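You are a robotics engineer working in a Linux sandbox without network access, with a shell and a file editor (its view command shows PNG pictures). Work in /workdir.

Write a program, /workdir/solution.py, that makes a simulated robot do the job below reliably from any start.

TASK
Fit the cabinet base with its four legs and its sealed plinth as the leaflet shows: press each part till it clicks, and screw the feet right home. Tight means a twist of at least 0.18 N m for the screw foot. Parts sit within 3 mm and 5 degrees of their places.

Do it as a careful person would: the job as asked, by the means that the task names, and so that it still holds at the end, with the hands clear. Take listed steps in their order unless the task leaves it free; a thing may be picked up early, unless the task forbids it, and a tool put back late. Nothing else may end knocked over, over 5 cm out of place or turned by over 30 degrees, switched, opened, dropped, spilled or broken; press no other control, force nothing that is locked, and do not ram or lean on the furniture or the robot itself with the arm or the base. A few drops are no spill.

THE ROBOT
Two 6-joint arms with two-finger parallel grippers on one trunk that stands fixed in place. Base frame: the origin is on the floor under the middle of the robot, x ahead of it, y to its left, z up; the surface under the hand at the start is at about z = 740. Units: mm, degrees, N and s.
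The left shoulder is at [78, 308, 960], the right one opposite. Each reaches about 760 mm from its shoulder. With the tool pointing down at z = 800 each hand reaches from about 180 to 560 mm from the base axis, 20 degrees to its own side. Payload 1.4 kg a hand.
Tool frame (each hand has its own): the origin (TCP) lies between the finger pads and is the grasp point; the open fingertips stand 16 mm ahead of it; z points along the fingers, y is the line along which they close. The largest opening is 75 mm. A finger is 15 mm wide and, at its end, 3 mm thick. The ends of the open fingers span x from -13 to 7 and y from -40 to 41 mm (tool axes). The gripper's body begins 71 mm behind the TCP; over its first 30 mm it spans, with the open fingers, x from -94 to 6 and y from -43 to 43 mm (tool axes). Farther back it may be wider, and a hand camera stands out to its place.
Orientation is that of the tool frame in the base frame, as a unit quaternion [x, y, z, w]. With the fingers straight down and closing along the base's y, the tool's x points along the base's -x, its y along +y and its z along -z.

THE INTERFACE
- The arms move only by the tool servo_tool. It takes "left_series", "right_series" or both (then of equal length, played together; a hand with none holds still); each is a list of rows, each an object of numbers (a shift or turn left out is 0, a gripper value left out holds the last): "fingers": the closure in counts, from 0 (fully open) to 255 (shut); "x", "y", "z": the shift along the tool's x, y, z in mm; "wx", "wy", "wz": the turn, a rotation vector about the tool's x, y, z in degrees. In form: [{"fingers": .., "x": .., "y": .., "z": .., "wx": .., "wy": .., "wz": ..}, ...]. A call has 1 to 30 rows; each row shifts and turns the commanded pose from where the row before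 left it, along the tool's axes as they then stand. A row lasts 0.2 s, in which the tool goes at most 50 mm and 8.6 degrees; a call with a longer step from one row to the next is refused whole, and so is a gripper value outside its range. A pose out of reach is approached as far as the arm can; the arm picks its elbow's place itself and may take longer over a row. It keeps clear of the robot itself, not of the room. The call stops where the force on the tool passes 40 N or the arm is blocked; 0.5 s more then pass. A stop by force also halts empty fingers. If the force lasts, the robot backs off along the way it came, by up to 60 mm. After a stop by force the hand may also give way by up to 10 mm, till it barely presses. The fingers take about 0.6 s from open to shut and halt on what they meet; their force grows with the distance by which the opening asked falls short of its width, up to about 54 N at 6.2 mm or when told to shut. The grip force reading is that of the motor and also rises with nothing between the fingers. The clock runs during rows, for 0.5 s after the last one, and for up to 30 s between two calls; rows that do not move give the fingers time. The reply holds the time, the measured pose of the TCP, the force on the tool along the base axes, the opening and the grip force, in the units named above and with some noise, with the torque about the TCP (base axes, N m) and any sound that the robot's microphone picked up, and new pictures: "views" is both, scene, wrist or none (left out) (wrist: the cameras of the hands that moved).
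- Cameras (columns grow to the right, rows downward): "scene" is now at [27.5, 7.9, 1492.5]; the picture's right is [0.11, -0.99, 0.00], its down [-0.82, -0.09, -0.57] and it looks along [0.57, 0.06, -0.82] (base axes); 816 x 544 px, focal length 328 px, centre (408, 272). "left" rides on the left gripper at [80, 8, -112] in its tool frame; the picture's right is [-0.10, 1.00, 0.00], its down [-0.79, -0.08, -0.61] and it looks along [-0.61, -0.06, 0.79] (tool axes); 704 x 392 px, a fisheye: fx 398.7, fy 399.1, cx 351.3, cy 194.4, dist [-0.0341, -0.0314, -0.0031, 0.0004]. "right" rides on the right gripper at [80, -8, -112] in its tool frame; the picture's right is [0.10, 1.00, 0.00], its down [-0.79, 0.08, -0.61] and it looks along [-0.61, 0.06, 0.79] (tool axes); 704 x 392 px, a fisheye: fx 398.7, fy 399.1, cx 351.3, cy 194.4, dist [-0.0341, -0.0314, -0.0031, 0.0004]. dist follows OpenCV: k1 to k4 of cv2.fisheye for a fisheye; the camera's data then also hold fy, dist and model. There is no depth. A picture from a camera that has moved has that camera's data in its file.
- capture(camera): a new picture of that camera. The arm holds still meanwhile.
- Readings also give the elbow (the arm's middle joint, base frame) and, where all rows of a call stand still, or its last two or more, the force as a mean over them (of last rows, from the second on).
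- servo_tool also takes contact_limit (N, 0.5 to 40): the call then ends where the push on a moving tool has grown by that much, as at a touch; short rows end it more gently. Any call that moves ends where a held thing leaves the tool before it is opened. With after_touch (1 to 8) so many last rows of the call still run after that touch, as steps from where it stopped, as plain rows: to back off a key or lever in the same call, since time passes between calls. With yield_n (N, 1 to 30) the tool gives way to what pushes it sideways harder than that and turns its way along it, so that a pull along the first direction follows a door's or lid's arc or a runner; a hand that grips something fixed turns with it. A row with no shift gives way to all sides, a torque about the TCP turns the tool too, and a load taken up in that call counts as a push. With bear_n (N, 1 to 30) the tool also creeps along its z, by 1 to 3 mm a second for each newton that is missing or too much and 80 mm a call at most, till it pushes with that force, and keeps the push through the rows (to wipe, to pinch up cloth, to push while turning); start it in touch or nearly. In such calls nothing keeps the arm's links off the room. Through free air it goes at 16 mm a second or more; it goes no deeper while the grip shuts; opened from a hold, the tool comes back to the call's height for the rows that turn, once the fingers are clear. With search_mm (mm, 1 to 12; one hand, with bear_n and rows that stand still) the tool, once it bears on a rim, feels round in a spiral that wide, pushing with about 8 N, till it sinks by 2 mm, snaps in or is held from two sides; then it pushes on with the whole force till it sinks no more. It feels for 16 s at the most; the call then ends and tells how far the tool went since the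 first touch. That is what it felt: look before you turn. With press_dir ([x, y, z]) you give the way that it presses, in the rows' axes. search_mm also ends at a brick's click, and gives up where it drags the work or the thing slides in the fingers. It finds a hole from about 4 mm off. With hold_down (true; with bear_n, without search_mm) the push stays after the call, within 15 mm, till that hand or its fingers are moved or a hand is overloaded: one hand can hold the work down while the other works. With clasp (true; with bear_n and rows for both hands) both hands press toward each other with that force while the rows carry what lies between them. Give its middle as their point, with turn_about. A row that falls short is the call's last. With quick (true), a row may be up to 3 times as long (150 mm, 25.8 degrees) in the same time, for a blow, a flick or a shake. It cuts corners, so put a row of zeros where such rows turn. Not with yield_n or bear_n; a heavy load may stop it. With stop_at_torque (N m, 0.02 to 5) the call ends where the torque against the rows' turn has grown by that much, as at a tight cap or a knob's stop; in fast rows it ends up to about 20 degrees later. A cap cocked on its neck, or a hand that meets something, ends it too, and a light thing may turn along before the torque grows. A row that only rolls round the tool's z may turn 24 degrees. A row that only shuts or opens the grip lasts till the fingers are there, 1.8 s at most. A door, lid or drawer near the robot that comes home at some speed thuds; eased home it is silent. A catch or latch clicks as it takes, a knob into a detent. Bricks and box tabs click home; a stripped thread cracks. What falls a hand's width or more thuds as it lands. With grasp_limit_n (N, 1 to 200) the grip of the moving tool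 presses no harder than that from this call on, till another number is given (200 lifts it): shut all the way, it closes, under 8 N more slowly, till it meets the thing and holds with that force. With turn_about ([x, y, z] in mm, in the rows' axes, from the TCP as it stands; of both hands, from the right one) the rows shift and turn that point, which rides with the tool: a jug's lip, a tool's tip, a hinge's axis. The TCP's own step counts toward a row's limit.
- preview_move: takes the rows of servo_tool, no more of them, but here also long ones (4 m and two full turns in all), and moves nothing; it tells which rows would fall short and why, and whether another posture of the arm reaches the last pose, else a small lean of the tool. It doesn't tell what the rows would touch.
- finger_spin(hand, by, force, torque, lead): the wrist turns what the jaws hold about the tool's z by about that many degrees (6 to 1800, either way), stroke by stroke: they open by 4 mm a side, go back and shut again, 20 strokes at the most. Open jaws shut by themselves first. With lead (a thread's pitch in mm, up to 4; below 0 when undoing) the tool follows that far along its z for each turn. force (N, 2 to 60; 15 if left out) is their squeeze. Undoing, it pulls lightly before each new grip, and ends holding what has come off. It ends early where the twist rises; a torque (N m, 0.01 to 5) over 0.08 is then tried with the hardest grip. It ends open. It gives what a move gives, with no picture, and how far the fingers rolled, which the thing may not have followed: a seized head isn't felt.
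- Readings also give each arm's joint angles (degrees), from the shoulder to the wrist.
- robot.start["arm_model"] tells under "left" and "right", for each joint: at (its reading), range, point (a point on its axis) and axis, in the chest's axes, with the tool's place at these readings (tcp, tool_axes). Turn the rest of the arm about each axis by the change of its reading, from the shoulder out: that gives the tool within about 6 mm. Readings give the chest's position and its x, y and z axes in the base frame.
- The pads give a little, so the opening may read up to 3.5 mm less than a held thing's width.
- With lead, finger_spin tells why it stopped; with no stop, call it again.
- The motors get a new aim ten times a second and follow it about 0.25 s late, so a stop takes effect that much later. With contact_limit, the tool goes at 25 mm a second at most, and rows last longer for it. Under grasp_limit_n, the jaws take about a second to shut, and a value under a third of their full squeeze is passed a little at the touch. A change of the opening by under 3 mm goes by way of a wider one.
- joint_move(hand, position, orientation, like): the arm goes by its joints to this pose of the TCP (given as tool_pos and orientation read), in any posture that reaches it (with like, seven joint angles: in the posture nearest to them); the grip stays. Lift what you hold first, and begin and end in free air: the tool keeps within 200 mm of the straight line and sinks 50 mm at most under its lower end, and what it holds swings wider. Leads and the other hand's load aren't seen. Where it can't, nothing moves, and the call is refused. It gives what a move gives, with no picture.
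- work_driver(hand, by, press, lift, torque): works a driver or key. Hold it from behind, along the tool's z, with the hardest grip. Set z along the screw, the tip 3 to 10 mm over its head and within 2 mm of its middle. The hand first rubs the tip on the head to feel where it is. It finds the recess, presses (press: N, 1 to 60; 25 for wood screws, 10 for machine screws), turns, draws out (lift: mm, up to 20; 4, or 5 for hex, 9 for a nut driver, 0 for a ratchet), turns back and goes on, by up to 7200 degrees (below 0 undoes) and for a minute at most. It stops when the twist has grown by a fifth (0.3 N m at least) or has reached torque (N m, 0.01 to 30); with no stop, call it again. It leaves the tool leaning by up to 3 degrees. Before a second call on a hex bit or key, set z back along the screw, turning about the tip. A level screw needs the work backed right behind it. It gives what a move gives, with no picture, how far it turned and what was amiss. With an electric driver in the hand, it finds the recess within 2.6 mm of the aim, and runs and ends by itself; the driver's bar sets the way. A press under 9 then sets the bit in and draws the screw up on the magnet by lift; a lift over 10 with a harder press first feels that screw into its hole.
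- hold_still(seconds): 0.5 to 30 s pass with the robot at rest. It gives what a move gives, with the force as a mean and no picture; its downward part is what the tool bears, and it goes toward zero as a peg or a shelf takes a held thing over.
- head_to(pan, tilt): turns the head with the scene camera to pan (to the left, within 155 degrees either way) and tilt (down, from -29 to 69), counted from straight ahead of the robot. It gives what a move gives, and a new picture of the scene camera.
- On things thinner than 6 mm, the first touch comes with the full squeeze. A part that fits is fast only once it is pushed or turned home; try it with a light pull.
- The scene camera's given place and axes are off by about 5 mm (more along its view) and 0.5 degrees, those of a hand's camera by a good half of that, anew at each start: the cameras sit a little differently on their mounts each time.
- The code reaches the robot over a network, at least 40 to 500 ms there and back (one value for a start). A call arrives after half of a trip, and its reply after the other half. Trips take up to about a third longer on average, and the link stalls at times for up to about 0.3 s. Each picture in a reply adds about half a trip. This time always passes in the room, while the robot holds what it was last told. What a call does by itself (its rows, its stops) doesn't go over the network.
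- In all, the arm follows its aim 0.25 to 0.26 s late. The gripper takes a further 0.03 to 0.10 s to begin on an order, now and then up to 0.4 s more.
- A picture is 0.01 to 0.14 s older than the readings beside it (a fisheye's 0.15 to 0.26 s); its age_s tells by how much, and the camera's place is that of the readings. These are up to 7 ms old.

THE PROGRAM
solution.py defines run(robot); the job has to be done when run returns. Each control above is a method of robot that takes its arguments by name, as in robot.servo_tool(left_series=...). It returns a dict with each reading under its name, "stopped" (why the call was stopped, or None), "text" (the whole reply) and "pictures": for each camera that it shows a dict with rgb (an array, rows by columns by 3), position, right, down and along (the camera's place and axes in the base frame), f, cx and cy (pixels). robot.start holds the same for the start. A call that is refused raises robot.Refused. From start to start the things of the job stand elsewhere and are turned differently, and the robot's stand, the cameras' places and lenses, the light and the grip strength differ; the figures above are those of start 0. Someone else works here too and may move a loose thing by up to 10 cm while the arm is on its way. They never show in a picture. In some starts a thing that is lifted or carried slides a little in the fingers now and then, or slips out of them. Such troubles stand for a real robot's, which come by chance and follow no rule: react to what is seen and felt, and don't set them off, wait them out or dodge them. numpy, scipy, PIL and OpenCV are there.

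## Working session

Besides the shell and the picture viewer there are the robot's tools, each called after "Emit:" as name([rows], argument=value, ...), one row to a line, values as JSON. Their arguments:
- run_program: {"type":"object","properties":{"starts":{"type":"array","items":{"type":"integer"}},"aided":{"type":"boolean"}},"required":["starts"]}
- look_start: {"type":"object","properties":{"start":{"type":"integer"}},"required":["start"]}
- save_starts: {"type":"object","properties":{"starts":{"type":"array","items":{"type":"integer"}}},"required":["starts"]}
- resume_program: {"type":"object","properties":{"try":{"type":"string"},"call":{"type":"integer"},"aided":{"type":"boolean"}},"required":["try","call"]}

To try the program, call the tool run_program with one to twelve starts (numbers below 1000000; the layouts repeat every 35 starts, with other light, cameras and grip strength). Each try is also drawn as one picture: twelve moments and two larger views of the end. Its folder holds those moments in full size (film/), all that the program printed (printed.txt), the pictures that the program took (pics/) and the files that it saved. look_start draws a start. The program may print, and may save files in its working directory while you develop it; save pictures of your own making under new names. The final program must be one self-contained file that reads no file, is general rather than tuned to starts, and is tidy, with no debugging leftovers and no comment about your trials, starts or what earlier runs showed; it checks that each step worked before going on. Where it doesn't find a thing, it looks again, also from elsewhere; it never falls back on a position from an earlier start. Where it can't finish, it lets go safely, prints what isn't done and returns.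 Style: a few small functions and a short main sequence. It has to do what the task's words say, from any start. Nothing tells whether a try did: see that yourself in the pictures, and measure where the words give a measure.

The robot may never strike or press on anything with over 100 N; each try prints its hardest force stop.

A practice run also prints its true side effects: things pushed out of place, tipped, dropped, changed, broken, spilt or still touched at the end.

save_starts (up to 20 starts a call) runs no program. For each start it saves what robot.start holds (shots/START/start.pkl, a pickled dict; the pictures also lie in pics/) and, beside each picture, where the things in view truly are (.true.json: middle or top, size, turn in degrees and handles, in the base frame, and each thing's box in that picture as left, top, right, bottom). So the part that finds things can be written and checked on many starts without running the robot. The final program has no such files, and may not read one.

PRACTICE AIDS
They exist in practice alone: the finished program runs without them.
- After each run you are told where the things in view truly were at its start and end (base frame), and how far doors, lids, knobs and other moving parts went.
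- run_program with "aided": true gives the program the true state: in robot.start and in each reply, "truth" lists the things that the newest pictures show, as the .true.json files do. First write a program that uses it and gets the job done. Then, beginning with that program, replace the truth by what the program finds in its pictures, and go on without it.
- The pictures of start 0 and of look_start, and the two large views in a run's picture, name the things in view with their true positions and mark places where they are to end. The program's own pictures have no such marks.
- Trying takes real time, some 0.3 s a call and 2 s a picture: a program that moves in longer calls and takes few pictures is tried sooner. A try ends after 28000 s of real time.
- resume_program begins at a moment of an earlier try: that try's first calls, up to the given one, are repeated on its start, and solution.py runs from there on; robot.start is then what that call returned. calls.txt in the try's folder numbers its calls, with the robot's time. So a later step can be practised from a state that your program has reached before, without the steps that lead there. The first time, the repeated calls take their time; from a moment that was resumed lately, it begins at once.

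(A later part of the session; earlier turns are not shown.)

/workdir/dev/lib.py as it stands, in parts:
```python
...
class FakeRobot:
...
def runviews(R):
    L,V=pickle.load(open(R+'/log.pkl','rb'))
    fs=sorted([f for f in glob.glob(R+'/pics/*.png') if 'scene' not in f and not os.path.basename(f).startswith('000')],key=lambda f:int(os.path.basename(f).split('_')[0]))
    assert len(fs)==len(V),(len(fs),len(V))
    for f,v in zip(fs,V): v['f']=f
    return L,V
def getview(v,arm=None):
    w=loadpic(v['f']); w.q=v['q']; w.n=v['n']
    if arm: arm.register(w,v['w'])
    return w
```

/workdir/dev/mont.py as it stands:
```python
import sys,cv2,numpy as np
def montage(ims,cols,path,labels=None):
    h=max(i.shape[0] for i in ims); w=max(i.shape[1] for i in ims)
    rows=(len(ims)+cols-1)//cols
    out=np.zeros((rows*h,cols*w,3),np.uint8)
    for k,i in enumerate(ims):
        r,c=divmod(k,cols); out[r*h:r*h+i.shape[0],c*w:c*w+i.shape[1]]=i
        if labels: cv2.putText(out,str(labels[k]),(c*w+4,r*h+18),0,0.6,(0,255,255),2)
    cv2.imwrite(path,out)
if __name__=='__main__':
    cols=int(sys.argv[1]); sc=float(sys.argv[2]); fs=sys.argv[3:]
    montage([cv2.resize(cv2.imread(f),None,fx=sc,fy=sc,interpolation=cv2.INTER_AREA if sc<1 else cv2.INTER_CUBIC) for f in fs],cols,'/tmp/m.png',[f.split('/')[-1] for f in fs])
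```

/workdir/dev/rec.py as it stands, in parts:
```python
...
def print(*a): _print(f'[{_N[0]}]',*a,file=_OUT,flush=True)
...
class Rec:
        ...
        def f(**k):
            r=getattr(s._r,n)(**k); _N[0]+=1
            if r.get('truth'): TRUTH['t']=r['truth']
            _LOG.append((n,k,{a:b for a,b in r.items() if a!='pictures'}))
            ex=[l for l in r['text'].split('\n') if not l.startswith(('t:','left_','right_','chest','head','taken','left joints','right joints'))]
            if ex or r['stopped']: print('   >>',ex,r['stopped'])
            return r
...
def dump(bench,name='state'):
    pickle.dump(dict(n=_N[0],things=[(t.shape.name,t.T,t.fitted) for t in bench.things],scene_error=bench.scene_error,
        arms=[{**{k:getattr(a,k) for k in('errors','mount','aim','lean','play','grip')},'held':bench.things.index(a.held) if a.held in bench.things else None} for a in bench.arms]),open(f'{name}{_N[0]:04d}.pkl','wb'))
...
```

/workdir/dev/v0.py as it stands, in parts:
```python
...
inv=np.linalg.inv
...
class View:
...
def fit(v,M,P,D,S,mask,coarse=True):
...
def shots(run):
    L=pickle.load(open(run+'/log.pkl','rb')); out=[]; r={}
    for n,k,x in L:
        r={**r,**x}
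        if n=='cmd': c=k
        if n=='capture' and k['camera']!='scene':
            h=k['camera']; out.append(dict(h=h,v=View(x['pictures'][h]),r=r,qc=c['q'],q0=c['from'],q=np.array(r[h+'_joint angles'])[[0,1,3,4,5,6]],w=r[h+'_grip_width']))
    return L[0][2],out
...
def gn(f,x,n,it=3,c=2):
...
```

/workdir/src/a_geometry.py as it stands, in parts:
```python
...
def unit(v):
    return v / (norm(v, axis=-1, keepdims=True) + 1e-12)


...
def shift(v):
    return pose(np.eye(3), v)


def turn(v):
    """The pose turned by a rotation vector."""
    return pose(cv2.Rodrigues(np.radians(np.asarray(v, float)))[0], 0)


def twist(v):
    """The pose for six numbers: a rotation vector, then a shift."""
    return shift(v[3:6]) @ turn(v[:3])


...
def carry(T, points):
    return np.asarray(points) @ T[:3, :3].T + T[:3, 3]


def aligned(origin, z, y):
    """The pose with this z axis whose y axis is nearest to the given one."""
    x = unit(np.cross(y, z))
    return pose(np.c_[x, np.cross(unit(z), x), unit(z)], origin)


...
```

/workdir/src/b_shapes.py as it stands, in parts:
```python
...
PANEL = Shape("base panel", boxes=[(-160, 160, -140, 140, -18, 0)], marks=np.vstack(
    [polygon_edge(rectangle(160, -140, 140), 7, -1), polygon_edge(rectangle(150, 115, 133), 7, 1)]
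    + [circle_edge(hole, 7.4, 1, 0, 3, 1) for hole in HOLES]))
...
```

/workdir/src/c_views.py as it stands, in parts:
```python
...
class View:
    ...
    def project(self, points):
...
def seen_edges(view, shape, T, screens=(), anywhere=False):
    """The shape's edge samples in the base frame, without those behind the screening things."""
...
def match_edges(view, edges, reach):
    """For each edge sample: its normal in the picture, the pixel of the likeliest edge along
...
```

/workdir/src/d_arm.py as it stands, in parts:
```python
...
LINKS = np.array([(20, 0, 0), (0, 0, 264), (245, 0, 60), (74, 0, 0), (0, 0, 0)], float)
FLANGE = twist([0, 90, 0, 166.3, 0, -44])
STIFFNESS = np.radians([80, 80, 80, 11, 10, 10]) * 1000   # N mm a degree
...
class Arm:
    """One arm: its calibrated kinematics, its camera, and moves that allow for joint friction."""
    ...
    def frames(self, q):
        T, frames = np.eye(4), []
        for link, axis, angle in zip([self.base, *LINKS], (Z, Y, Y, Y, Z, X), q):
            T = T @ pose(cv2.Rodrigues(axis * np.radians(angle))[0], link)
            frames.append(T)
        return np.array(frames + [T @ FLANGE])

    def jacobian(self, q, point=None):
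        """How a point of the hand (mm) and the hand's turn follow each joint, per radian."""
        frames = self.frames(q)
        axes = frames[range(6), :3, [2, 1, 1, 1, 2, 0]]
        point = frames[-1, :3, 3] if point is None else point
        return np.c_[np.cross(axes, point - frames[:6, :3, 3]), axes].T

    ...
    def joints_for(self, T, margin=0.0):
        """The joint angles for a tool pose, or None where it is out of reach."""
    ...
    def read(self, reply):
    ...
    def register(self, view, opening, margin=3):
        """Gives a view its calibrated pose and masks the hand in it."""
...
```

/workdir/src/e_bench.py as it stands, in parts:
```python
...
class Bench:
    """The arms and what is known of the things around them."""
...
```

```bash
cd /workdir; cat dev/t3.py; cat dev/t2.py | head -40; PYTHONPATH=dev python3 dev/t3.py 2>&1 | head -40
```

```text
from v0 import *
out=pickle.load(open('dev/cal.pkl','rb'))
def X(x): return pose(rot(x[:3]),x[3:])
def grav(K,q):
    T,J,P,A=K.fk(q,True)
    com=[(P[1]+P[2])/2,(P[2]+P[3])/2,(P[3]+P[4])/2,P[5],T[:3,3]-T[:3,2]*90-T[:3,0]*35]; ms=[1.4,1.0,.45,.4,.6]
    return np.array([sum(A[j]@np.cross(com[i]-P[j],[0,0,-9.81e-3*ms[i]]) for i in range(max(0,j-1),5)) for j in range(6)])
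for k,(am,TP,L) in out.items():
  K={h:Kin(am[h]) for h in am}
  for s in L:
      s['q'],_=K[s['h']].ik(s['T'],s['q']); s['g']=grav(K[s['h']],s['q']); s['dir']=np.tanh((s['qc']-s['q0'])/1.)
  mount={h:[inv(s['T'])@s['C'] for s in L if s['h']==h] for h in K}
  mount={h:pose(Rot.from_matrix([m[:3,:3] for m in v]).mean().as_matrix(),np.mean([m[:3,3] for m in v],0)) for h,v in mount.items()}
  if k==6: print([ (m[:3,3],rvec(m[:3,:3])) for m in mount.values()]); print(np.array([s['g'] for s in L[:6]]))
  for use in ([0,0,0,0],[1,0,0,0],[1,1,0,0],[1,0,1,0],[1,1,1,0],[1,1,1,1]):
    def errs(x):
        E=[];TPx=pose(rot([0,0,x[2]])@TP[:3,:3],TP[:3,3]+[x[0],x[1],0])
        for s in L:
            p=x[3:].reshape(2,-1,6)[int(s['h']=='right')]
            q=s['q']+p[0]+use[0]*p[2]*s['g']+use[1]*p[3]*s['dir']+use[2]*p[4]*np.tanh(s['g']/.05)+use[3]*p[5]*(s['q']-[30,20,90,60,90,0])/57
            C=K[s['h']].fk(q)@mount[s['h']]@X(p[1]); d=inv(C)@TPx@inv(s['M'])
            E.append(np.r_[rvec(d[:3,:3]),d[:3,3]])
        return np.array(E)
    W=[np.linalg.cholesky(inv(inv(s['H'])*.3+np.diag([.05]*3+[.2]*3)**2)).T for s in L]
    pr=np.r_[2,2,3,np.tile(np.r_[[.3]*6,[3]*3,[.4]*3,[.5]*6,[1]*6,[1]*6,[1]*6],2)]
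    x,cost,sd=gn(lambda x:np.r_[np.concatenate([w@e for w,e in zip(W,errs(x))]),x*pr],np.zeros(75),6*len(L))
    print(k,use,round(cost),np.sqrt((errs(x)**2).mean(0)))
    if sum(use)>=4: print(x[:3]); print(np.hstack(x[3:].reshape(2,-1,6)))
print(np.hstack(sd[3:].reshape(2,-1,6)))
from v0 import *
parts=[rect(-160,160,-140,140)+(1,),rect(-150,150,115,133)+(-1,)]+[circ(x,y,7.4)+(-1,) for x in(-115,115) for y in (45,-100)]
P=np.vstack([p[0] for p in parts]);D=np.vstack([p[1] for p in parts]);Sg=np.concatenate([[p[2]]*len(p[0]) for p in parts])
out={}
for k in (6,15,29):
  st,S=shots(f'runs/005_start{k}'); MK=masks(S)
  t=st['truth'][0]; TP=pose(rot([0,0,t['yaw']]),np.array(t['centre'])+[0,0,9]); L=[]
  for s in S:
    v=s['v']; mk=MK[s['h'],s['w']>30]
    M,e,m,H=fit(v,inv(v.T)@TP,P,D,Sg,mk)
    if e<.3: L.append(dict(h=s['h'],M=M,H=H,q=s['q'],qc=s['qc'],q0=s['q0'],T=Tof(s['r'],s['h']),C=v.T,F=s['r'][s['h']+'_force'],Tq=s['r'][s['h']+'_torque'],w=s['w']))
  print(k,len(L)); out[k]=(st['arm_model'],TP,L)
pickle.dump(out,open('dev/cal.pkl','wb'))
Traceback (most recent call last):
  File "/workdir/dev/t3.py", line 1, in <module>
    from v0 import *
  File "/workdir/dev/v0.py", line 3, in <module>
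    import cv2,pickle
ModuleNotFoundError: No module named 'cv2'
```

```bash
cd /workdir; timeout 500 python3 dev/t3.py 2>&1 | head -70
```

```text
[(array([  81.25,    7.97, -111.09]), array([-28.48, -31.38,  91.76])), (array([  80.73,   -8.07, -111.82]), array([-30.56, -27.74,  81.06]))]
[[ 0.    6.2   5.31  0.51 -0.07 -0.01]
 [ 0.    9.9   5.02  0.34  0.06  0.01]
 [ 0.    9.5   4.86  0.05  0.2  -0.02]
 [ 0.    8.21  5.    0.23  0.2  -0.01]
 [ 0.    5.78  5.16  0.79 -0.02 -0.02]
 [ 0.    6.92  5.09  0.62  0.17 -0.02]]
6 [0, 0, 0, 0] 1017 [0.11 0.15 0.15 1.13 1.02 0.62]
6 [1, 0, 0, 0] 828 [0.12 0.16 0.12 1.11 0.99 0.58]
6 [1, 1, 0, 0] 441 [0.11 0.11 0.06 0.77 0.79 0.35]
6 [1, 0, 1, 0] 822 [0.12 0.16 0.12 1.1  1.   0.56]
6 [1, 1, 1, 0] 436 [0.11 0.1  0.07 0.76 0.79 0.33]
6 [1, 1, 1, 1] 365 [0.11 0.1  0.06 0.67 0.78 0.35]
[-3.11 -2.24 -1.14]
[[ 1.05 -0.36 -1.43 -0.23  0.75 -3.73 -1.03  2.48 -5.28  3.69 -0.41 -0.85]
 [-0.12  0.17  0.25 -1.19  4.68 -2.08 -0.26 -0.   -0.01 -0.21  0.02  5.59]
 [ 0.    0.03  0.33 -0.02  0.49  0.14  0.   -0.1   0.7  -0.05  0.14 -0.13]
 [-0.16 -0.06 -0.02 -0.03 -0.06 -0.05 -0.18 -0.07 -0.01 -0.02 -0.03 -0.01]
 [ 0.   -0.03 -0.13  0.13  0.05  0.24  0.    0.22 -0.47  0.74  0.12 -0.55]
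 [ 0.21  0.15 -0.12 -0.35  0.24  0.07 -0.67  0.6   0.38  0.38  0.31 -0.2 ]]
15 [0, 0, 0, 0] 1698 [0.54 0.42 0.75 2.58 1.76 2.81]
15 [1, 0, 0, 0] 1507 [0.52 0.42 0.74 2.66 1.8  2.8 ]
15 [1, 1, 0, 0] 1177 [0.52 0.44 0.72 2.66 1.65 2.67]
15 [1, 0, 1, 0] 1485 [0.5  0.39 0.69 2.83 1.84 2.81]
15 [1, 1, 1, 0] 1136 [0.5  0.41 0.66 2.84 1.68 2.67]
15 [1, 1, 1, 1] 1060 [0.5  0.41 0.66 2.83 1.67 2.65]
[-3.76 -1.56  0.28]
[[-0.03  0.94 -0.59  1.05  0.65  0.26  0.56  2.59 -2.68  2.99  3.51 -1.33]
 [-0.18  0.23  0.35 -3.68  1.77 -7.67 -0.7  -0.01 -0.03 -0.    0.53  2.03]
 [ 0.   -0.05  0.03  0.53  0.86 -0.02  0.   -0.15  0.23 -1.    0.94 -0.13]
 [-0.19 -0.02  0.02 -0.01 -0.08 -0.04 -0.16 -0.    0.01 -0.04 -0.02 -0.05]
 [ 0.    0.09 -0.05  0.46  0.09 -0.01  0.    0.23 -0.24  0.55  0.03 -0.39]
 [-0.15  0.52  0.2   0.36  0.67 -0.02 -0.61  0.43  0.19 -0.4   0.73 -0.09]]
29 [0, 0, 0, 0] 972 [0.2  0.15 0.18 1.08 1.45 0.69]
29 [1, 0, 0, 0] 873 [0.2  0.16 0.18 1.06 1.49 0.57]
29 [1, 1, 0, 0] 579 [0.16 0.12 0.13 0.87 1.19 0.41]
29 [1, 0, 1, 0] 861 [0.2  0.16 0.18 1.08 1.5  0.57]
29 [1, 1, 1, 0] 568 [0.15 0.12 0.13 0.87 1.19 0.41]
29 [1, 1, 1, 1] 546 [0.15 0.13 0.12 0.84 1.16 0.39]
[2.26 1.44 0.34]
[[-0.25  1.05 -5.44  0.73  0.54 -3.19  0.65 -0.37  1.97 -1.35  1.09  0.15]
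 [ 0.16  0.21  0.13  1.35  0.78 -2.05 -0.36 -0.09 -0.16  1.94 -1.45 -0.14]
 [ 0.   -0.02  0.99 -0.61 -0.17  0.03  0.    0.05 -0.42  0.24  0.36 -0.03]
 [-0.16 -0.13 -0.04 -0.02 -0.05 -0.02 -0.16 -0.04  0.01 -0.01 -0.04 -0.04]
 [ 0.    0.09 -0.49  0.15  0.07 -0.04  0.   -0.03  0.18  0.1   0.07  0.03]
 [-0.23  0.55  0.22 -0.36  0.33 -0.1   0.05 -0.08 -0.04 -0.25  0.17  0.03]]
[[0.05 1.1  1.16 0.22 0.02 0.32 0.05 1.05 1.24 0.13 0.02 0.32]
 [0.04 0.2  0.25 0.7  0.29 0.36 0.04 0.2  0.25 0.71 0.35 0.45]
 [2.   0.07 0.14 0.22 0.79 1.99 2.   0.06 0.16 0.26 0.79 1.99]
 [0.01 0.01 0.02 0.02 0.02 0.02 0.01 0.01 0.02 0.02 0.01 0.02]
 [1.   0.96 0.96 0.19 0.04 0.15 1.   0.96 0.96 0.05 0.04 0.14]
 [0.09 0.5  0.09 0.16 0.44 0.03 0.1  0.37 0.1  0.18 0.45 0.04]]
```

```bash
cd /workdir; sed -n 60,92p dev/v0.py; cat > dev/t14.py <<'E'
# gather edge correspondences
from lib import *
import v0
out={}
for k in (6,15,29):
    st,S=v0.shots(f'runs/005_start{k}'); b=Bench(FakeRobot(k)); A={a.side:a for a in b.arms}
    am,TP,L=pickle.load(open('dev/cal.pkl','rb'))[k]
    print(S[0].keys(),L[0]['q'],L[0]['qc'],L[0]['q0']); break
E
python3 dev/t14.py
```

```text
        k=np.clip(gr.argmax(1),1,len(o)-2); i=np.arange(len(k))
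        a,b,c=gr[i,k-1],gr[i,k],gr[i,k+1]
        d=o[k]+.25*np.clip((a-c)/(a-2*b+c-1e-6),-2,2); tg=u+d[:,None]*n
        m=ok(u)&ok(tg)&(b>15)
        if m.sum()<20: return M,9,m,None
        def res(x): return ((v.px(ap(pose(rot(x[:3]),x[3:])@M,P[m]))-tg[m])*n[m]).sum(1)
        r=least_squares(lambda x:np.r_[res(x),x*.02],np.zeros(6),loss='cauchy',f_scale=max(.4,rg/7))
        M=pose(rot(r.x[:3]),r.x[3:])@M
    return M,np.median(np.abs(res(r.x*0))),m,r.jac.T@r.jac
def Tof(r,h): return pose(Rot.from_quat(r[h+'_orientation']).as_matrix(),r[h+'_tool_pos'])
def shots(run):
    L=pickle.load(open(run+'/log.pkl','rb')); out=[]; r={}
    for n,k,x in L:
        r={**r,**x}
        if n=='cmd': c=k
        if n=='capture' and k['camera']!='scene':
            h=k['camera']; out.append(dict(h=h,v=View(x['pictures'][h]),r=r,qc=c['q'],q0=c['from'],q=np.array(r[h+'_joint angles'])[[0,1,3,4,5,6]],w=r[h+'_grip_width']))
    return L[0][2],out
def masks(S):
    out={}
    for h in ('left','right'):
        for o in (0,1):
            a=np.stack([s['v'].rgb.mean(2) for s in S if s['h']==h and (s['w']>30)==o]).max(0)
            out[h,o]=cv2.dilate(cv2.morphologyEx((a<95).astype(np.uint8),cv2.MORPH_OPEN,np.ones((3,3))),np.ones((11,11))).astype(np.float32)
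    return out
def gn(f,x,n,it=3,c=2):
    for i in range(it):
        r=f(x); J=np.array([(f(x+1e-3*e)-r)/1e-3 for e in np.eye(len(x))]).T
        d=0*x; w=np.ones(len(r))
        for j in range(8):
            d=-np.linalg.solve(J.T@(J*w[:,None]),J.T@(r*w)); w[:n]=1/np.sqrt(1+((r+J@d)[:n]/c)**2)
        x=x+d
    return x,(w*f(x)**2).sum(),np.sqrt(np.diag(inv(J.T@(J*w[:,None]))))
dict_keys(['h', 'v', 'r', 'qc', 'q0', 'q', 'w']) [ 54.2   6.3 103.   53.2 102.2  65.7] [ 54.59   5.73 103.2   52.69 102.72  65.91] [-79.91  12.5   86.12  81.37  89.99   0.1 ]
```

```bash
cd /workdir; cat > dev/t14.py <<'E'
from lib import *
import v0
out={}
def corr(view,T):
    F=fit([view],PANEL,T,(8,8,8,40,40,40),(5,3,2,2)); e=seen_edges(view,PANEL,F.T); n,f,w=match_edges(view,e,2)
    m=(w>.6)&(abs(((view.project(e[:,:3])-f)*n).sum(1))<1)
    lite=copy(view); lite.rgb=lite.free=lite.gradients=None
    return dict(P=carry(inv(F.T),e[m,:3])[::2],n=n[m][::2],f=f[m][::2],view=lite,sup=F.support,M=inv(view.T)@F.T,H=F.information)
for k in (6,15,29):
    LL=pickle.load(open(f'runs/005_start{k}/log.pkl','rb')); b=Bench(FakeRobot(k)); A={a.side:a for a in b.arms}
    am,TP,L=pickle.load(open('dev/cal.pkl','rb'))[k]; D=[]; r={}
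    for n,kk,x in LL:
        r={**r,**x}
        if n=='capture' and kk['camera']!='scene':
            h=kk['camera']; a=A[h]; a.read(r); v=View(x['pictures'][h])
            s=[s for s in L if s['h']==h and norm(s['C'][:3,3]-v.T[:3,3])<.01]
            if not s: continue
            s=s[0]; v.q=a.q; a.register(v,a.width,14); c=corr(v,v.T@s['M'])
            if c['sup']>.7: D.append(dict(c,h=h,q=a.q.copy(),dir=np.tanh((s['qc']-s['q0'])*a.signs)))
    if k==6:
        R='runs/007_start6'; L,V=runviews(R); S=pickle.load(open(sorted(glob.glob(R+'/state*.pkl'))[0],'rb')); P=[T for n,T,f in S['things'] if n=='base panel'][0]
        for a,d in zip(b.arms,S['arms']):
            a.errors=d['errors']; a.mount=d['mount']; last=None
            for v in V[:16]:
                if v['side']==a.side:
                    rr=[r for n,_,r in L[:v['n']] if n=='servo_tool'][-1]; a.read(rr)
                    D.append(dict(corr(getview(v,a),P),h=a.side,q=a.q.copy(),dir=-np.sign(v['q']-a.q),wide=1))
    out[k]=(TP,D); print(k,len(D))
pickle.dump(out,open('dev/cal2.pkl','wb'))
E
python3 dev/t14.py
cat > dev/t15.py <<'E'
from lib import *
from v0 import gn
out=pickle.load(open('dev/cal2.pkl','rb'))
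MOUNT={h:aligned([80,8*s,-112],unit(np.array([-.61,-.061*s,.79])),[-.79,-.079*s,-.61]) for h,s in (('left',1),('right',-1))}
def rots(v):
    T=np.tile(np.eye(4),(len(v),1,1)); T[:,:3,:3]=Rotation.from_rotvec(v,degrees=True).as_matrix(); return T
def grav(a,q):
    F=a.frames(q); P=F[:,:3,3]; T=F[-1]; A=F[range(6),:3,[2,1,1,1,2,0]]
    com=[(P[1]+P[2])/2,(P[2]+P[3])/2,(P[3]+P[4])/2,P[5],T[:3,3]-T[:3,2]*90-T[:3,0]*35]; ms=[1.4,1.0,.45,.4,.6]
    return np.array([sum(A[j]@np.cross(com[i]-P[j],[0,0,-9.81e-3*ms[i]]) for i in range(max(0,j-1),5)) for j in range(6)])
G=dict(off=[3]*6,mount=[.3]*3+[3]*3,back=[.2]*6,grav=[.1,.3,.3,1,1,1],gain=[.5]*6,sin=[.7]*12,base=[.01]*3+[4]*3,btilt=[.5,.5],link=[1.5]*12,twist=[.3]*18,lens=[.5,2,2],scale=[.3],sin2=[.5]*12)
for k,(TP,D) in out.items():
  b=Bench(FakeRobot(k))
  for a in b.arms:
    S=[s for s in D if s['h']==a.side]; Q=np.array([s['q'] for s in S]); Dr=np.array([s['dir'] for s in S]); Gv=np.array([grav(a,q) for q in Q])
    idx=np.concatenate([[i]*len(s['P']) for i,s in enumerate(S)]); P,N,Fd=[np.vstack([s[c] for s in S]) for c in 'Pnf']
    v=copy(S[0]['view']); v.T=np.eye(4); f0,c0=v.focal,v.centre
    base=np.sqrt(np.mean(np.concatenate([((v.project(carry(s['M'],s['P']))-s['f'])*s['n']).sum(1) for s in S])**2)); print(k,a.side,len(S),'floor',round(base,2))
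    for use in eval(sys.argv[1]):
        use=['off','mount','back']+use.split(); sp=np.r_[.3,.3,.3,np.concatenate([G[u] for u in use])]
        def un(x):
            p={u:np.zeros(len(G[u])) for u in G}; i=3
            for u in use: p[u]=x[i:i+len(G[u])]; i+=len(G[u])
            return p
        def res(x):
            p=un(x); r=np.radians(Q)
            q=Q+p['off']+p['back']*Dr+p['grav']*Gv+p['gain']*r+p['sin'][:6]*np.sin(r)+p['sin'][6:]*np.cos(r)+p['sin2'][:6]*np.sin(2*r)+p['sin2'][6:]*np.cos(2*r)
            T=shift(a.base)@twist(p['base'])@turn([*p['btilt'],0]); lk=np.r_[np.zeros((1,3)),LINKS]; lk[1:5]+=p['link'].reshape(4,3)
            for j,ax in enumerate((Z,Y,Y,Y,Z,X)): T=T@shift(lk[j])@turn(p['twist'][3*j:3*j+3])@rots(q[:,j:j+1]*ax)
            M=inv(T@FLANGE@twist(p['mount'])@MOUNT[a.side])@TP@twist([0,0,x[0],x[1],x[2],0])
            v.focal=f0*(1+p['lens'][0]/100); v.centre=c0+p['lens'][1:]
            u=v.project(np.einsum('ijk,ik->ij',M[idx,:3,:3],P*(1+p['scale'][0]/100))+M[idx,:3,3])
            return ((u-Fd)*N).sum(1)
        x,c,sd=gn(lambda x:np.r_[res(x)/1.5,x/sp],np.zeros(len(sp)),len(P),4,1)
        print('  ',use[3:],round(c),np.sqrt(np.mean(res(x)**2)).round(2),x[:3],*[un(x)[u] for u in (use if len(sys.argv)>2 else [])])
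E
python3 dev/t15.py "['','grav','gain','sin','sin2','base','base btilt','link','twist','lens','scale','base grav','base sin','base lens']"
```

```text
6 68
15 50
29 52
6 left 34 floor 0.39
   [] 465 0.64 [-0.8   0.36  0.67]
   ['grav'] 418 0.6 [-0.73 -0.13 -0.04]
   ['gain'] 415 0.6 [-0.7  -0.08  0.03]
   ['sin'] 394 0.58 [-0.66 -0.11 -0.03]
   ['sin2'] 395 0.58 [-0.66 -0.14 -0.07]
   ['base'] 439 0.62 [-0.25 -0.02  0.02]
   ['base', 'btilt'] 375 0.57 [-0.18 -0.01  0.02]
   ['link'] 421 0.61 [-0.68 -0.14 -0.07]
   ['twist'] 381 0.56 [-0.65  0.09  0.26]
   ['lens'] 463 0.64 [-0.8   0.36  0.67]
   ['scale'] 462 0.64 [-0.8   0.38  0.69]
   ['base', 'grav'] 409 0.6 [-0.23 -0.02  0.02]
   ['base', 'sin'] 387 0.58 [-0.21 -0.02  0.01]
   ['base', 'lens'] 437 0.62 [-0.25 -0.02  0.02]
6 right 34 floor 0.34
   [] 1055 0.78 [-1.06  3.14 -4.53]
   ['grav'] 695 0.7 [-0.98  1.72 -2.56]
   ['gain'] 568 0.66 [-0.88  0.77 -1.22]
   ['sin'] 543 0.65 [-0.83  0.71 -1.14]
   ['sin2'] 565 0.67 [-0.82  0.84 -1.32]
   ['base'] 462 0.6 [-0.33  0.   -0.07]
   ['base', 'btilt'] 429 0.57 [-0.37  0.   -0.07]
   ['link'] 616 0.68 [-1.08  0.68 -1.14]
   ['twist'] 947 0.76 [-1.11  2.54 -3.71]
   ['lens'] 1045 0.78 [-1.07  3.11 -4.48]
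   ['scale'] 967 0.74 [-1.07  2.9  -4.19]
   ['base', 'grav'] 364 0.51 [-0.34  0.   -0.07]
   ['base', 'sin'] 360 0.51 [-0.34  0.01 -0.07]
   ['base', 'lens'] 457 0.59 [-0.33  0.   -0.07]
15 left 24 floor 0.39
   [] 552 0.8 [ 0.68 -1.73 -1.78]
   ['grav'] 424 0.75 [ 0.62 -0.58 -0.66]
   ['gain'] 434 0.76 [ 0.62 -0.29 -0.39]
   ['sin'] 406 0.71 [ 0.66 -0.23 -0.34]
   ['sin2'] 411 0.72 [ 0.6  -0.26 -0.35]
   ['base'] 402 0.71 [ 0.17 -0.01 -0.03]
   ['base', 'btilt'] 254 0.53 [ 0.27  0.   -0.04]
   ['link'] 406 0.71 [ 0.78 -0.32 -0.45]
   ['twist'] 370 0.6 [ 0.96 -1.33 -1.45]
   ['lens'] 546 0.79 [ 0.68 -1.7  -1.75]
   ['scale'] 551 0.8 [ 0.68 -1.72 -1.78]
   ['base', 'grav'] 371 0.67 [ 0.18 -0.01 -0.04]
   ['base', 'sin'] 371 0.66 [ 0.19 -0.01 -0.04]
   ['base', 'lens'] 399 0.71 [ 0.17 -0.01 -0.03]
15 right 26 floor 0.36
   [] 1012 1.04 [ 0.02  3.08 -3.54]
   ['grav'] 614 0.87 [ 0.01  0.99 -1.13]
   ['gain'] 570 0.82 [ 0.09  0.73 -0.81]
   ['sin'] 470 0.74 [ 0.02  0.49 -0.56]
   ['sin2'] 460 0.74 [ 0.01  0.48 -0.55]
   ['base'] 462 0.75 [-0.    0.04 -0.05]
   ['base', 'btilt'] 310 0.58 [-0.06  0.04 -0.05]
   ['link'] 535 0.77 [-0.34  0.69 -0.86]
   ['twist'] 801 0.86 [-0.4   2.49 -2.94]
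   ['lens'] 1007 1.03 [ 0.02  3.07 -3.52]
   ['scale'] 989 1.02 [ 0.04  3.   -3.43]
   ['base', 'grav'] 432 0.71 [ 0.    0.04 -0.05]
   ['base', 'sin'] 390 0.66 [ 0.    0.04 -0.04]
   ['base', 'lens'] 458 0.74 [ 0.    0.04 -0.05]
29 left 26 floor 0.39
   [] 521 0.8 [-0.39 -0.76 -1.  ]
   ['grav'] 482 0.76 [-0.48 -0.63 -0.79]
   ['gain'] 489 0.78 [-0.42 -0.29 -0.32]
   ['sin'] 435 0.72 [-0.48 -0.23 -0.22]
   ['sin2'] 440 0.72 [-0.49 -0.25 -0.25]
   ['base'] 483 0.77 [-0.12 -0.02 -0.  ]
   ['base', 'btilt'] 246 0.51 [-0.02 -0.01 -0.01]
   ['link'] 427 0.71 [-0.11 -0.29 -0.4 ]
   ['twist'] 274 0.52 [-0.07 -0.7  -0.98]
   ['lens'] 517 0.8 [-0.39 -0.77 -1.01]
   ['scale'] 514 0.79 [-0.41 -0.75 -0.98]
   ['base', 'grav'] 425 0.71 [-0.13 -0.03 -0.01]
   ['base', 'sin'] 415 0.7 [-0.13 -0.03 -0.01]
   ['base', 'lens'] 480 0.77 [-0.11 -0.02 -0.  ]
29 right 26 floor 0.38
   [] 416 0.67 [ 0.75 -1.15  1.41]
   ['grav'] 301 0.58 [ 0.8  -0.06  0.2 ]
   ['gain'] 305 0.58 [ 0.8  -0.13  0.29]
   ['sin'] 299 0.57 [ 0.79 -0.13  0.29]
   ['sin2'] 311 0.59 [ 0.75 -0.24  0.4 ]
   ['base'] 320 0.6 [0.26 0.01 0.04]
   ['base', 'btilt'] 265 0.54 [0.21 0.   0.03]
   ['link'] 291 0.56 [ 0.67  0.13 -0.02]
   ['twist'] 306 0.55 [ 0.73 -0.72  0.93]
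   ['lens'] 410 0.66 [ 0.75 -1.14  1.4 ]
   ['scale'] 413 0.66 [ 0.74 -1.2   1.46]
   ['base', 'grav'] 288 0.56 [0.25 0.01 0.03]
   ['base', 'sin'] 279 0.55 [0.26 0.01 0.04]
   ['base', 'lens'] 315 0.6 [0.25 0.01 0.04]
```

```bash
cd /workdir; python3 dev/t15.py "['base btilt '+u for u in ('','grav','gain','sin','link','twist','lens','scale','grav link twist','grav sin')]"; python3 dev/t15.py "['base btilt grav']" 1
```

```text
6 left 34 floor 0.39
   ['base', 'btilt'] 375 0.57 [-0.18 -0.01  0.02]
   ['base', 'btilt', 'grav'] 350 0.54 [-0.17 -0.01  0.01]
   ['base', 'btilt', 'gain'] 349 0.54 [-0.17 -0.02  0.01]
   ['base', 'btilt', 'sin'] 343 0.54 [-0.16 -0.02  0.01]
   ['base', 'btilt', 'link'] 346 0.54 [-0.18 -0.03  0.  ]
   ['base', 'btilt', 'twist'] 360 0.55 [-0.2  -0.02  0.01]
   ['base', 'btilt', 'lens'] 373 0.57 [-0.18 -0.01  0.02]
   ['base', 'btilt', 'scale'] 370 0.56 [-0.18 -0.01  0.02]
   ['base', 'btilt', 'grav', 'link', 'twist'] 327 0.52 [-0.18 -0.02  0.  ]
   ['base', 'btilt', 'grav', 'sin'] 337 0.53 [-0.16 -0.02  0.01]
6 right 34 floor 0.34
   ['base', 'btilt'] 429 0.57 [-0.37  0.   -0.07]
   ['base', 'btilt', 'grav'] 327 0.48 [-0.37  0.   -0.08]
   ['base', 'btilt', 'gain'] 364 0.51 [-0.38  0.   -0.08]
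   ['base', 'btilt', 'sin'] 334 0.48 [-0.37  0.01 -0.08]
   ['base', 'btilt', 'link'] 362 0.51 [-0.37  0.01 -0.09]
   ['base', 'btilt', 'twist'] 404 0.54 [-0.34  0.01 -0.07]
   ['base', 'btilt', 'lens'] 422 0.56 [-0.37  0.   -0.07]
   ['base', 'btilt', 'scale'] 406 0.55 [-0.37 -0.   -0.07]
   ['base', 'btilt', 'grav', 'link', 'twist'] 308 0.46 [-0.35  0.01 -0.08]
   ['base', 'btilt', 'grav', 'sin'] 306 0.46 [-0.35  0.   -0.07]
15 left 24 floor 0.39
   ['base', 'btilt'] 254 0.53 [ 0.27  0.   -0.04]
   ['base', 'btilt', 'grav'] 233 0.5 [ 0.28  0.   -0.05]
   ['base', 'btilt', 'gain'] 242 0.51 [ 0.28 -0.   -0.05]
   ['base', 'btilt', 'sin'] 241 0.5 [ 0.29 -0.   -0.05]
   ['base', 'btilt', 'link'] 242 0.5 [ 0.26 -0.   -0.05]
   ['base', 'btilt', 'twist'] 244 0.51 [ 0.26  0.   -0.04]
   ['base', 'btilt', 'lens'] 247 0.52 [ 0.28  0.   -0.04]
   ['base', 'btilt', 'scale'] 253 0.52 [ 0.27  0.   -0.04]
   ['base', 'btilt', 'grav', 'link', 'twist'] 217 0.47 [ 0.26 -0.   -0.05]
   ['base', 'btilt', 'grav', 'sin'] 226 0.49 [ 0.29 -0.   -0.05]
15 right 26 floor 0.36
   ['base', 'btilt'] 310 0.58 [-0.06  0.04 -0.05]
   ['base', 'btilt', 'grav'] 277 0.53 [-0.05  0.04 -0.06]
   ['base', 'btilt', 'gain'] 286 0.54 [-0.06  0.04 -0.06]
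   ['base', 'btilt', 'sin'] 238 0.47 [-0.06  0.03 -0.05]
   ['base', 'btilt', 'link'] 295 0.55 [-0.05  0.04 -0.05]
   ['base', 'btilt', 'twist'] 299 0.56 [-0.06  0.04 -0.06]
   ['base', 'btilt', 'lens'] 300 0.56 [-0.06  0.04 -0.05]
   ['base', 'btilt', 'scale'] 308 0.57 [-0.06  0.04 -0.05]
   ['base', 'btilt', 'grav', 'link', 'twist'] 256 0.5 [-0.04  0.03 -0.05]
   ['base', 'btilt', 'grav', 'sin'] 220 0.45 [-0.06  0.04 -0.06]
29 left 26 floor 0.39
   ['base', 'btilt'] 246 0.51 [-0.02 -0.01 -0.01]
   ['base', 'btilt', 'grav'] 227 0.48 [-0.01 -0.01 -0.02]
   ['base', 'btilt', 'gain'] 226 0.48 [-0.01 -0.01 -0.02]
   ['base', 'btilt', 'sin'] 221 0.47 [-0.02 -0.01 -0.02]
   ['base', 'btilt', 'link'] 233 0.49 [-0.02 -0.02 -0.03]
   ['base', 'btilt', 'twist'] 230 0.49 [-0.01 -0.01 -0.01]
   ['base', 'btilt', 'lens'] 243 0.51 [-0.01 -0.01 -0.01]
   ['base', 'btilt', 'scale'] 240 0.5 [-0.02 -0.01 -0.01]
   ['base', 'btilt', 'grav', 'link', 'twist'] 214 0.47 [-0.01 -0.02 -0.02]
   ['base', 'btilt', 'grav', 'sin'] 216 0.47 [-0.02 -0.01 -0.02]
29 right 26 floor 0.38
   ['base', 'btilt'] 265 0.54 [0.21 0.   0.03]
   ['base', 'btilt', 'grav'] 216 0.48 [0.2  0.01 0.02]
   ['base', 'btilt', 'gain'] 217 0.48 [0.18 0.01 0.02]
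   ['base', 'btilt', 'sin'] 211 0.47 [0.18 0.01 0.02]
   ['base', 'btilt', 'link'] 233 0.49 [0.21 0.02 0.01]
   ['base', 'btilt', 'twist'] 254 0.52 [0.25 0.01 0.03]
   ['base', 'btilt', 'lens'] 260 0.53 [0.21 0.   0.03]
   ['base', 'btilt', 'scale'] 247 0.51 [0.2  0.   0.03]
   ['base', 'btilt', 'grav', 'link', 'twist'] 204 0.46 [0.19 0.02 0.01]
   ['base', 'btilt', 'grav', 'sin'] 203 0.46 [0.19 0.01 0.03]
6 left 34 floor 0.39
   ['base', 'btilt', 'grav'] 350 0.54 [-0.17 -0.01  0.01] [-0.29 -0.26  0.62 -0.57  0.57  3.4 ] [-0.23  0.11  0.04 -2.13 -1.34 -1.27] [-0.16 -0.03 -0.01 -0.03 -0.06 -0.06] [ 0.   -0.   -0.   -2.25 -2.59  1.94] [ 0.27 -0.29] [ 0.    0.04 -0.07  0.44  0.95  0.29]
6 right 34 floor 0.34
   ['base', 'btilt', 'grav'] 327 0.48 [-0.37  0.   -0.08] [-0.25 -0.17 -1.6   4.42  0.51 -0.58] [ 0.   -0.12 -0.   -2.67 -0.4   6.15] [-0.17 -0.06  0.01  0.01 -0.04 -0.05] [-0.   -0.   -0.   13.4   0.56 -3.34] [-0.07 -0.36] [ 0.    0.06  0.21  0.56  1.27 -0.15]
15 left 24 floor 0.39
   ['base', 'btilt', 'grav'] 233 0.5 [ 0.28  0.   -0.05] [-0.23 -0.6   0.72  1.65  0.21 -0.71] [-0.24  0.03  0.02  3.85 -3.45 -5.95] [-0.17 -0.04 -0.02 -0.01 -0.06 -0.07] [ 0.   -0.   -0.    8.57 -0.14 -3.43] [ 0.29 -0.79] [ 0.    0.05 -0.04  0.5   1.33  0.48]
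15 right 26 floor 0.36
   ['base', 'btilt', 'grav'] 277 0.53 [-0.05  0.04 -0.06] [ 0.54 -0.14  1.15  2.51 -3.04 -0.76] [-0.21 -0.4   0.   -1.95 -1.17  0.89] [-0.16 -0.07 -0.    0.   -0.05 -0.09] [-0.   -0.    0.   10.31  7.28 -1.01] [-0.25 -1.07] [ 0.    0.06 -0.05  0.76  1.77 -0.16]
29 left 26 floor 0.39
   ['base', 'btilt', 'grav'] 227 0.48 [-0.01 -0.01 -0.02] [ 0.08  0.48  0.27  0.14 -0.06  3.08] [-0.17  0.34  0.02  1.15  1.05  0.56] [-0.19 -0.05 -0.02 -0.02 -0.07 -0.06] [ 0.   -0.    0.    2.83 -2.49  0.72] [ 0.27 -1.07] [0.   0.04 0.04 0.33 1.16 0.03]
29 right 26 floor 0.38
   ['base', 'btilt', 'grav'] 216 0.48 [0.2  0.01 0.02] [ 0.28 -0.68  0.   -1.41 -0.91  0.17] [-0.05 -0.14 -0.    0.35  0.3   2.66] [-0.17 -0.07 -0.02 -0.01 -0.06 -0.07] [-0.   -0.    0.   -3.7   2.37  0.41] [-0.13 -0.69] [ 0.    0.08  0.1   0.55  1.76 -0.09]
```

```bash
cd /workdir; cat >> dev/lib.py <<'E'
def replay(R,side):
    """yield (call no, aim, q, reply) by integrating rows"""
    k=int(R.split('start')[1].split('_')[0]); L,V=pickle.load(open(R+'/log.pkl','rb')); a=Arm(FakeRobot(k),side); T=a.frames(a.q)[-1]
    for i,(n,kk,r) in enumerate(L):
        if n=='servo_tool' and side+'_series' in kk:
            for row in kk[side+'_series']: T=T@twist([row.get(c,0) for c in ('wx','wy','wz','x','y','z')])
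            a.read(r); yield i+1,a.joints_for(T),a.q.copy(),r,a
E
cat > dev/t16.py <<'E'
from lib import *
pa=pq=0
for n,aim,q,r,a in replay('runs/007_start6','left'):
    tau=a.jacobian(q).T@np.r_[r['left_force'],np.array(r['left_torque'])*1000]/STIFFNESS
    if 40<n<83: print(n,'daim',aim-pa,'dq',q-pq,'lead',aim-q,'tau',-tau)
    pa,pq=aim,q
E
python3 dev/t16.py
```

```text
41 daim [-81.65  58.1  -50.22   2.65  -1.67  -3.78] dq [-81.38  56.99 -49.1    2.7   -1.2   -4.1 ] lead [-0.23  0.97 -1.05  0.2  -0.08 -0.13] tau [ 0.23 -0.6  -1.01 -5.76  0.49 -0.11]
42 daim [ 0.81  0.27 -0.5  -0.89  1.13  0.99] dq [ 0.37  0.31 -0.6  -0.7   0.59  0.6 ] lead [ 0.21  0.92 -0.96  0.01  0.45  0.25] tau [0.   0.1  0.08 0.12 0.38 0.2 ]
43 daim [-0.74 -0.04  0.92  1.11 -0.9  -0.94] dq [-0.33  0.22 -0.08  1.2  -0.21 -0.6 ] lead [-0.2   0.66  0.05 -0.09 -0.24 -0.09] tau [-0.03 -0.07 -0.19 -1.32 -0.36 -0.29]
44 daim [ 0.77 -1.38  0.31 -1.39  0.07  0.99] dq [ 0.32 -0.03  0.1  -1.08  0.01  0.3 ] lead [ 0.25 -0.69  0.26 -0.41 -0.17  0.6 ] tau [-0.1   0.19  0.56  3.83 -0.25  0.23]
45 daim [-0.03 -0.33  0.08  0.98  0.07  0.06] dq [ 0.03 -0.    0.    0.51  0.01  0.3 ] lead [ 0.18 -1.02  0.33  0.07 -0.11  0.36] tau [-0.22 -0.03  0.34  3.18 -0.63 -0.01]
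46 daim [-0.74 -0.33  0.07 -0.83  0.06 -0.95] dq [-0.32 -0.1   0.09 -0.41 -0.11 -0.2 ] lead [-0.24 -1.25  0.31 -0.35  0.05 -0.39] tau [-0.17  0.41  0.78  4.61 -0.66 -0.37]
47 daim [ 0.73 -0.23 -0.02  0.87  0.69 -0.11] dq [ 0.33 -0.42  0.17  0.39  0.51 -0.2 ] lead [ 0.16 -1.05  0.12  0.14  0.23 -0.3 ] tau [-0.05 -0.15 -0.18 -0.62  0.01  0.07]
48 daim [-0.78  1.35 -1.   -0.8  -1.1   0.08] dq [-0.35  0.04 -0.19 -0.42 -0.62 -0.11] lead [-0.27  0.25 -0.7  -0.25 -0.26 -0.12] tau [-0.21  0.    0.09  0.67 -0.79 -0.21]
50 daim [ 0.03  1.16  2.87 -2.5   1.06  1.02] dq [ 0.03  1.    0.93 -1.76  0.21  0.6 ] lead [-0.27  0.41  1.24 -0.99  0.59  0.3 ] tau [0.11 0.13 0.23 1.26 0.44 0.17]
51 daim [ 17.65  -5.85   9.23 -17.92  -0.08  -1.13] dq [ 17.27  -6.5   10.58 -18.73   0.49  -0.8 ] lead [ 0.11  1.06 -0.11 -0.19  0.02 -0.03] tau [ 0.24  0.23 -0.02 -1.14  0.55 -0.28]
52 daim [-0.93  0.36 -1.48  0.9  -1.14  1.09] dq [-0.57  0.59 -0.71  0.5  -0.59  0.6 ] lead [-0.26  0.83 -0.88  0.22 -0.53  0.45] tau [0.16 0.22 0.25 1.07 0.43 0.36]
53 daim [ 0.82 -1.38  0.05 -0.89  0.07 -0.14] dq [ 0.27  0.03 -0.5  -0.41 -0.21  0.2 ] lead [ 0.29 -0.57 -0.33 -0.26 -0.25  0.11] tau [ 0.24 -0.17 -0.23 -1.    0.56  0.37]
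54 daim [ 0.13 -0.37  1.34  0.82  0.99 -0.93] dq [ 0.25 -0.28  1.34  0.44  0.62 -0.69] lead [ 0.17 -0.66 -0.33  0.13  0.12 -0.13] tau [ 0.23 -0.37 -0.64 -3.21  0.7   0.19]
55 daim [-0.89 -0.07 -1.62 -0.9  -1.02  0.98] dq [-0.41 -0.02 -1.34 -0.54 -0.4   0.4 ] lead [-0.3  -0.71 -0.61 -0.23 -0.49  0.46] tau [-0.25 -0.9  -0.68 -1.51 -0.8   0.06]
56 daim [-0.04 -0.05  1.38  0.92  0.06 -0.04] dq [-0.03 -0.1   0.81  0.21 -0.21 -0.  ] lead [-0.31 -0.67 -0.04  0.48 -0.21  0.42] tau [ 0.06 -0.2  -0.21 -0.65  0.42  0.15]
57 daim [-0.02  0.04 -1.08  0.08  0.99 -0.04] dq [-0.11  0.03 -0.5   0.59  0.5   0.2 ] lead [-0.23 -0.65 -0.62 -0.02  0.28  0.17] tau [-0.16 -0.4  -0.43 -1.73 -0.02  0.09]
58 daim [ 0.84  0.02  1.05 -1.17 -0.9  -0.88] dq [ 0.36 -0.03  0.22 -1.07 -0.32 -0.5 ] lead [ 0.25 -0.61  0.22 -0.13 -0.31 -0.2 ] tau [0.27 0.29 0.52 2.66 0.57 0.08]
60 daim [ 0.07  2.57  1.57 -2.09  0.98  1.06] dq [ 0.16  0.85  1.97 -2.1   0.42  0.21] lead [ 0.16  1.11 -0.18 -0.12  0.26  0.66] tau [0.08 0.42 0.55 2.37 0.25 0.28]
61 daim [-27.71 -43.72  51.48   6.83  -1.04  -0.18] dq [-27.22 -42.07  51.01   6.39  -0.71   0.5 ] lead [-0.33 -0.53  0.28  0.32 -0.07 -0.02] tau [-0.14  0.32  0.79  3.13 -0.76 -0.21]
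62 daim [-0.05  1.32 -1.09 -0.77  1.15 -1.  ] dq [-0.26  0.32 -0.42 -0.03  0.72 -0.79] lead [-0.12  0.47 -0.39 -0.42  0.35 -0.23] tau [-0.18 -0.26 -0.78 -3.58 -1.17 -0.65]
63 daim [ 0.97 -1.14  0.97 -0.07 -1.02  0.98] dq [ 0.42 -0.09  0.03 -0.08 -0.49  0.2 ] lead [ 0.43 -0.59  0.54 -0.41 -0.18  0.55] tau [0.05 0.29 0.85 3.58 0.18 0.15]
64 daim [ 0.13 -0.2   0.21  0.01  0.91  0.15] dq [ 0.24 -0.11  0.11 -0.08  0.46  0.09] lead [ 0.32 -0.68  0.64 -0.33  0.27  0.61] tau [0.12 0.15 0.58 2.89 0.83 0.36]
65 daim [-0.87  0.04  0.    0.72 -0.99  0.06] dq [-0.39 -0.1   0.26  0.26 -0.4   0.1 ] lead [-0.16 -0.53  0.38  0.13 -0.33  0.57] tau [-0.03  0.03  0.32  2.08 -0.49 -0.15]
66 daim [-0.03  1.26 -1.08 -0.75  0.08 -0.04] dq [ 0.    0.46 -0.42 -0.28 -0.1   0.  ] lead [-0.18  0.27 -0.28 -0.35 -0.15  0.53] tau [-0.02  0.03  0.07 -0.03 -0.43 -0.15]
67 daim [-0.06 -1.3   0.97  0.07  0.89 -0.04] dq [-0.11 -0.1   0.03  0.03  0.59  0.1 ] lead [-0.13 -0.93  0.66 -0.3   0.15  0.39] tau [-0.02  0.17  0.38  1.46  0.08  0.07]
68 daim [ 0.82 -0.22  0.21  0.05 -1.09 -0.14] dq [ 0.34 -0.5   0.34 -0.05 -0.78  0.01] lead [ 0.35 -0.65  0.53 -0.21 -0.17  0.24] tau [0.1  0.16 0.46 2.06 0.92 0.45]
70 daim [-0.06  3.36  1.72 -3.54  1.35 -0.82] dq [ 0.07  2.23  1.68 -3.15  0.68 -0.2 ] lead [ 0.23  0.48  0.56 -0.6   0.51 -0.38] tau [-0.09  0.2   0.28  0.38 -0.61 -0.31]
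71 daim [ 18.6   32.58 -43.88   9.94  -1.27   0.06] dq [ 18.63  32.4  -42.94   9.97  -0.48  -0.4 ] lead [ 0.2   0.66 -0.37 -0.62 -0.28  0.08] tau [ 0.19 -0.4  -0.93 -5.08  0.48  0.28]
73 daim [-0.45  1.22  2.67 -2.86  0.99  1.16] dq [-0.3   1.01  2.2  -3.21  0.5   0.9 ] lead [ 0.05  0.87  0.1  -0.27  0.2   0.34] tau [-0.04  0.32  0.56  2.5   0.12  0.32]
74 daim [ -7.03   7.63 -14.98 -23.82  -0.99  -1.27] dq [ -6.79   7.66 -13.98 -23.55  -0.5   -0.8 ] lead [-0.2   0.84 -0.91 -0.53 -0.28 -0.14] tau [-0.09 -0.41 -0.88 -5.07 -0.26 -0.27]
75 daim [ 0.84  0.14 -0.36 -0.11  0.93  0.98] dq [ 0.35  0.1  -0.24 -0.64  0.58  0.5 ] lead [ 0.3   0.88 -1.02  0.    0.06  0.35] tau [-0.15 -0.41 -1.07 -6.21 -0.41 -0.04]
76 daim [ 0.02  0.04 -0.12  1.2  -1.09 -0.14] dq [ 0.09  0.11 -0.24  0.55 -0.7  -0.1 ] lead [ 0.24  0.8  -0.9   0.65 -0.33  0.31] tau [-0.09 -0.52 -1.21 -6.82 -0.32 -0.35]
77 daim [-0.77 -1.23  0.95  0.02  1.05 -0.04] dq [-0.34 -0.14  0.14  0.26  0.42  0.1 ] lead [-0.19 -0.28 -0.09  0.41  0.3   0.17] tau [-0.23  0.18  0.57  3.45 -0.51 -0.31]
78 daim [ 0.75  0.98 -0.02 -0.91 -0.04 -0.14] dq [ 0.28  0.07  0.03 -0.41  0.19 -0.  ] lead [ 0.28  0.63 -0.14 -0.1   0.06  0.03] tau [0.14 0.44 0.73 3.72 0.39 0.23]
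79 daim [-0.   -0.01 -0.05  0.79 -0.97 -0.14] dq [ 0.07  0.09 -0.11  0.79 -0.61 -0.  ] lead [ 0.2   0.52 -0.08 -0.1  -0.3  -0.11] tau [-0.19 -0.4  -0.92 -5.2  -0.43 -0.19]
80 daim [-0.78 -1.06  0.06 -1.26  1.05 -0.14] dq [-0.25 -0.11  0.03 -0.57  0.32 -0.2 ] lead [-0.33 -0.43 -0.04 -0.8   0.43 -0.06] tau [0.05 0.   0.28 1.87 0.09 0.18]
82 daim [-0.11  2.52  1.51 -2.62  0.06  0.25] dq [-0.26  1.21  1.22 -2.89  0.38 -0.  ] lead [-0.19  0.88  0.25 -0.53  0.11  0.2 ] tau [-0.01  0.14  0.21  0.89 -0.09 -0.15]
```

```bash
cd /workdir; python3 - <<'E'
s=open('dev/t15.py').read()
s=s.replace("Gv=np.array([grav(a,q) for q in Q])","Gv=np.array([-a.jacobian(q,carry(a.frames(q)[-1],(-35,0,-100)))[2]/100 for q in Q])").replace("grav=[.1,.3,.3,1,1,1]","grav=[.1,.3,.3,1,2,1]")
open('dev/t15b.py','w').write(s)
E
python3 dev/t15b.py "['base btilt grav']" 1 | sed 's/\] \[/]\n        [/g' | awk 'NR%8==1||NR%8==2||NR%8==0'
```

```text
6 left 34 floor 0.39
   ['base', 'btilt', 'grav'] 350 0.55 [-0.17 -0.01  0.01]
        [ 0.    0.13 -0.13  0.44  0.74  0.33]
6 right 34 floor 0.34
   ['base', 'btilt', 'grav'] 334 0.49 [-0.38  0.   -0.07]
        [ 0.    0.18  0.16  0.48  1.05 -0.26]
15 left 24 floor 0.39
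   ['base', 'btilt', 'grav'] 232 0.5 [ 0.28  0.   -0.05]
        [ 0.    0.16 -0.11  0.52  1.06  0.54]
15 right 26 floor 0.36
   ['base', 'btilt', 'grav'] 275 0.53 [-0.05  0.04 -0.06]
        [ 0.    0.17 -0.14  0.76  1.36 -0.35]
29 left 26 floor 0.39
   ['base', 'btilt', 'grav'] 223 0.48 [-0.01 -0.01 -0.02]
        [ 0.    0.16  0.08  0.27  0.99 -0.01]
29 right 26 floor 0.38
   ['base', 'btilt', 'grav'] 214 0.47 [0.2  0.01 0.02]
        [ 0.    0.27 -0.14  0.64  1.36 -0.28]
```

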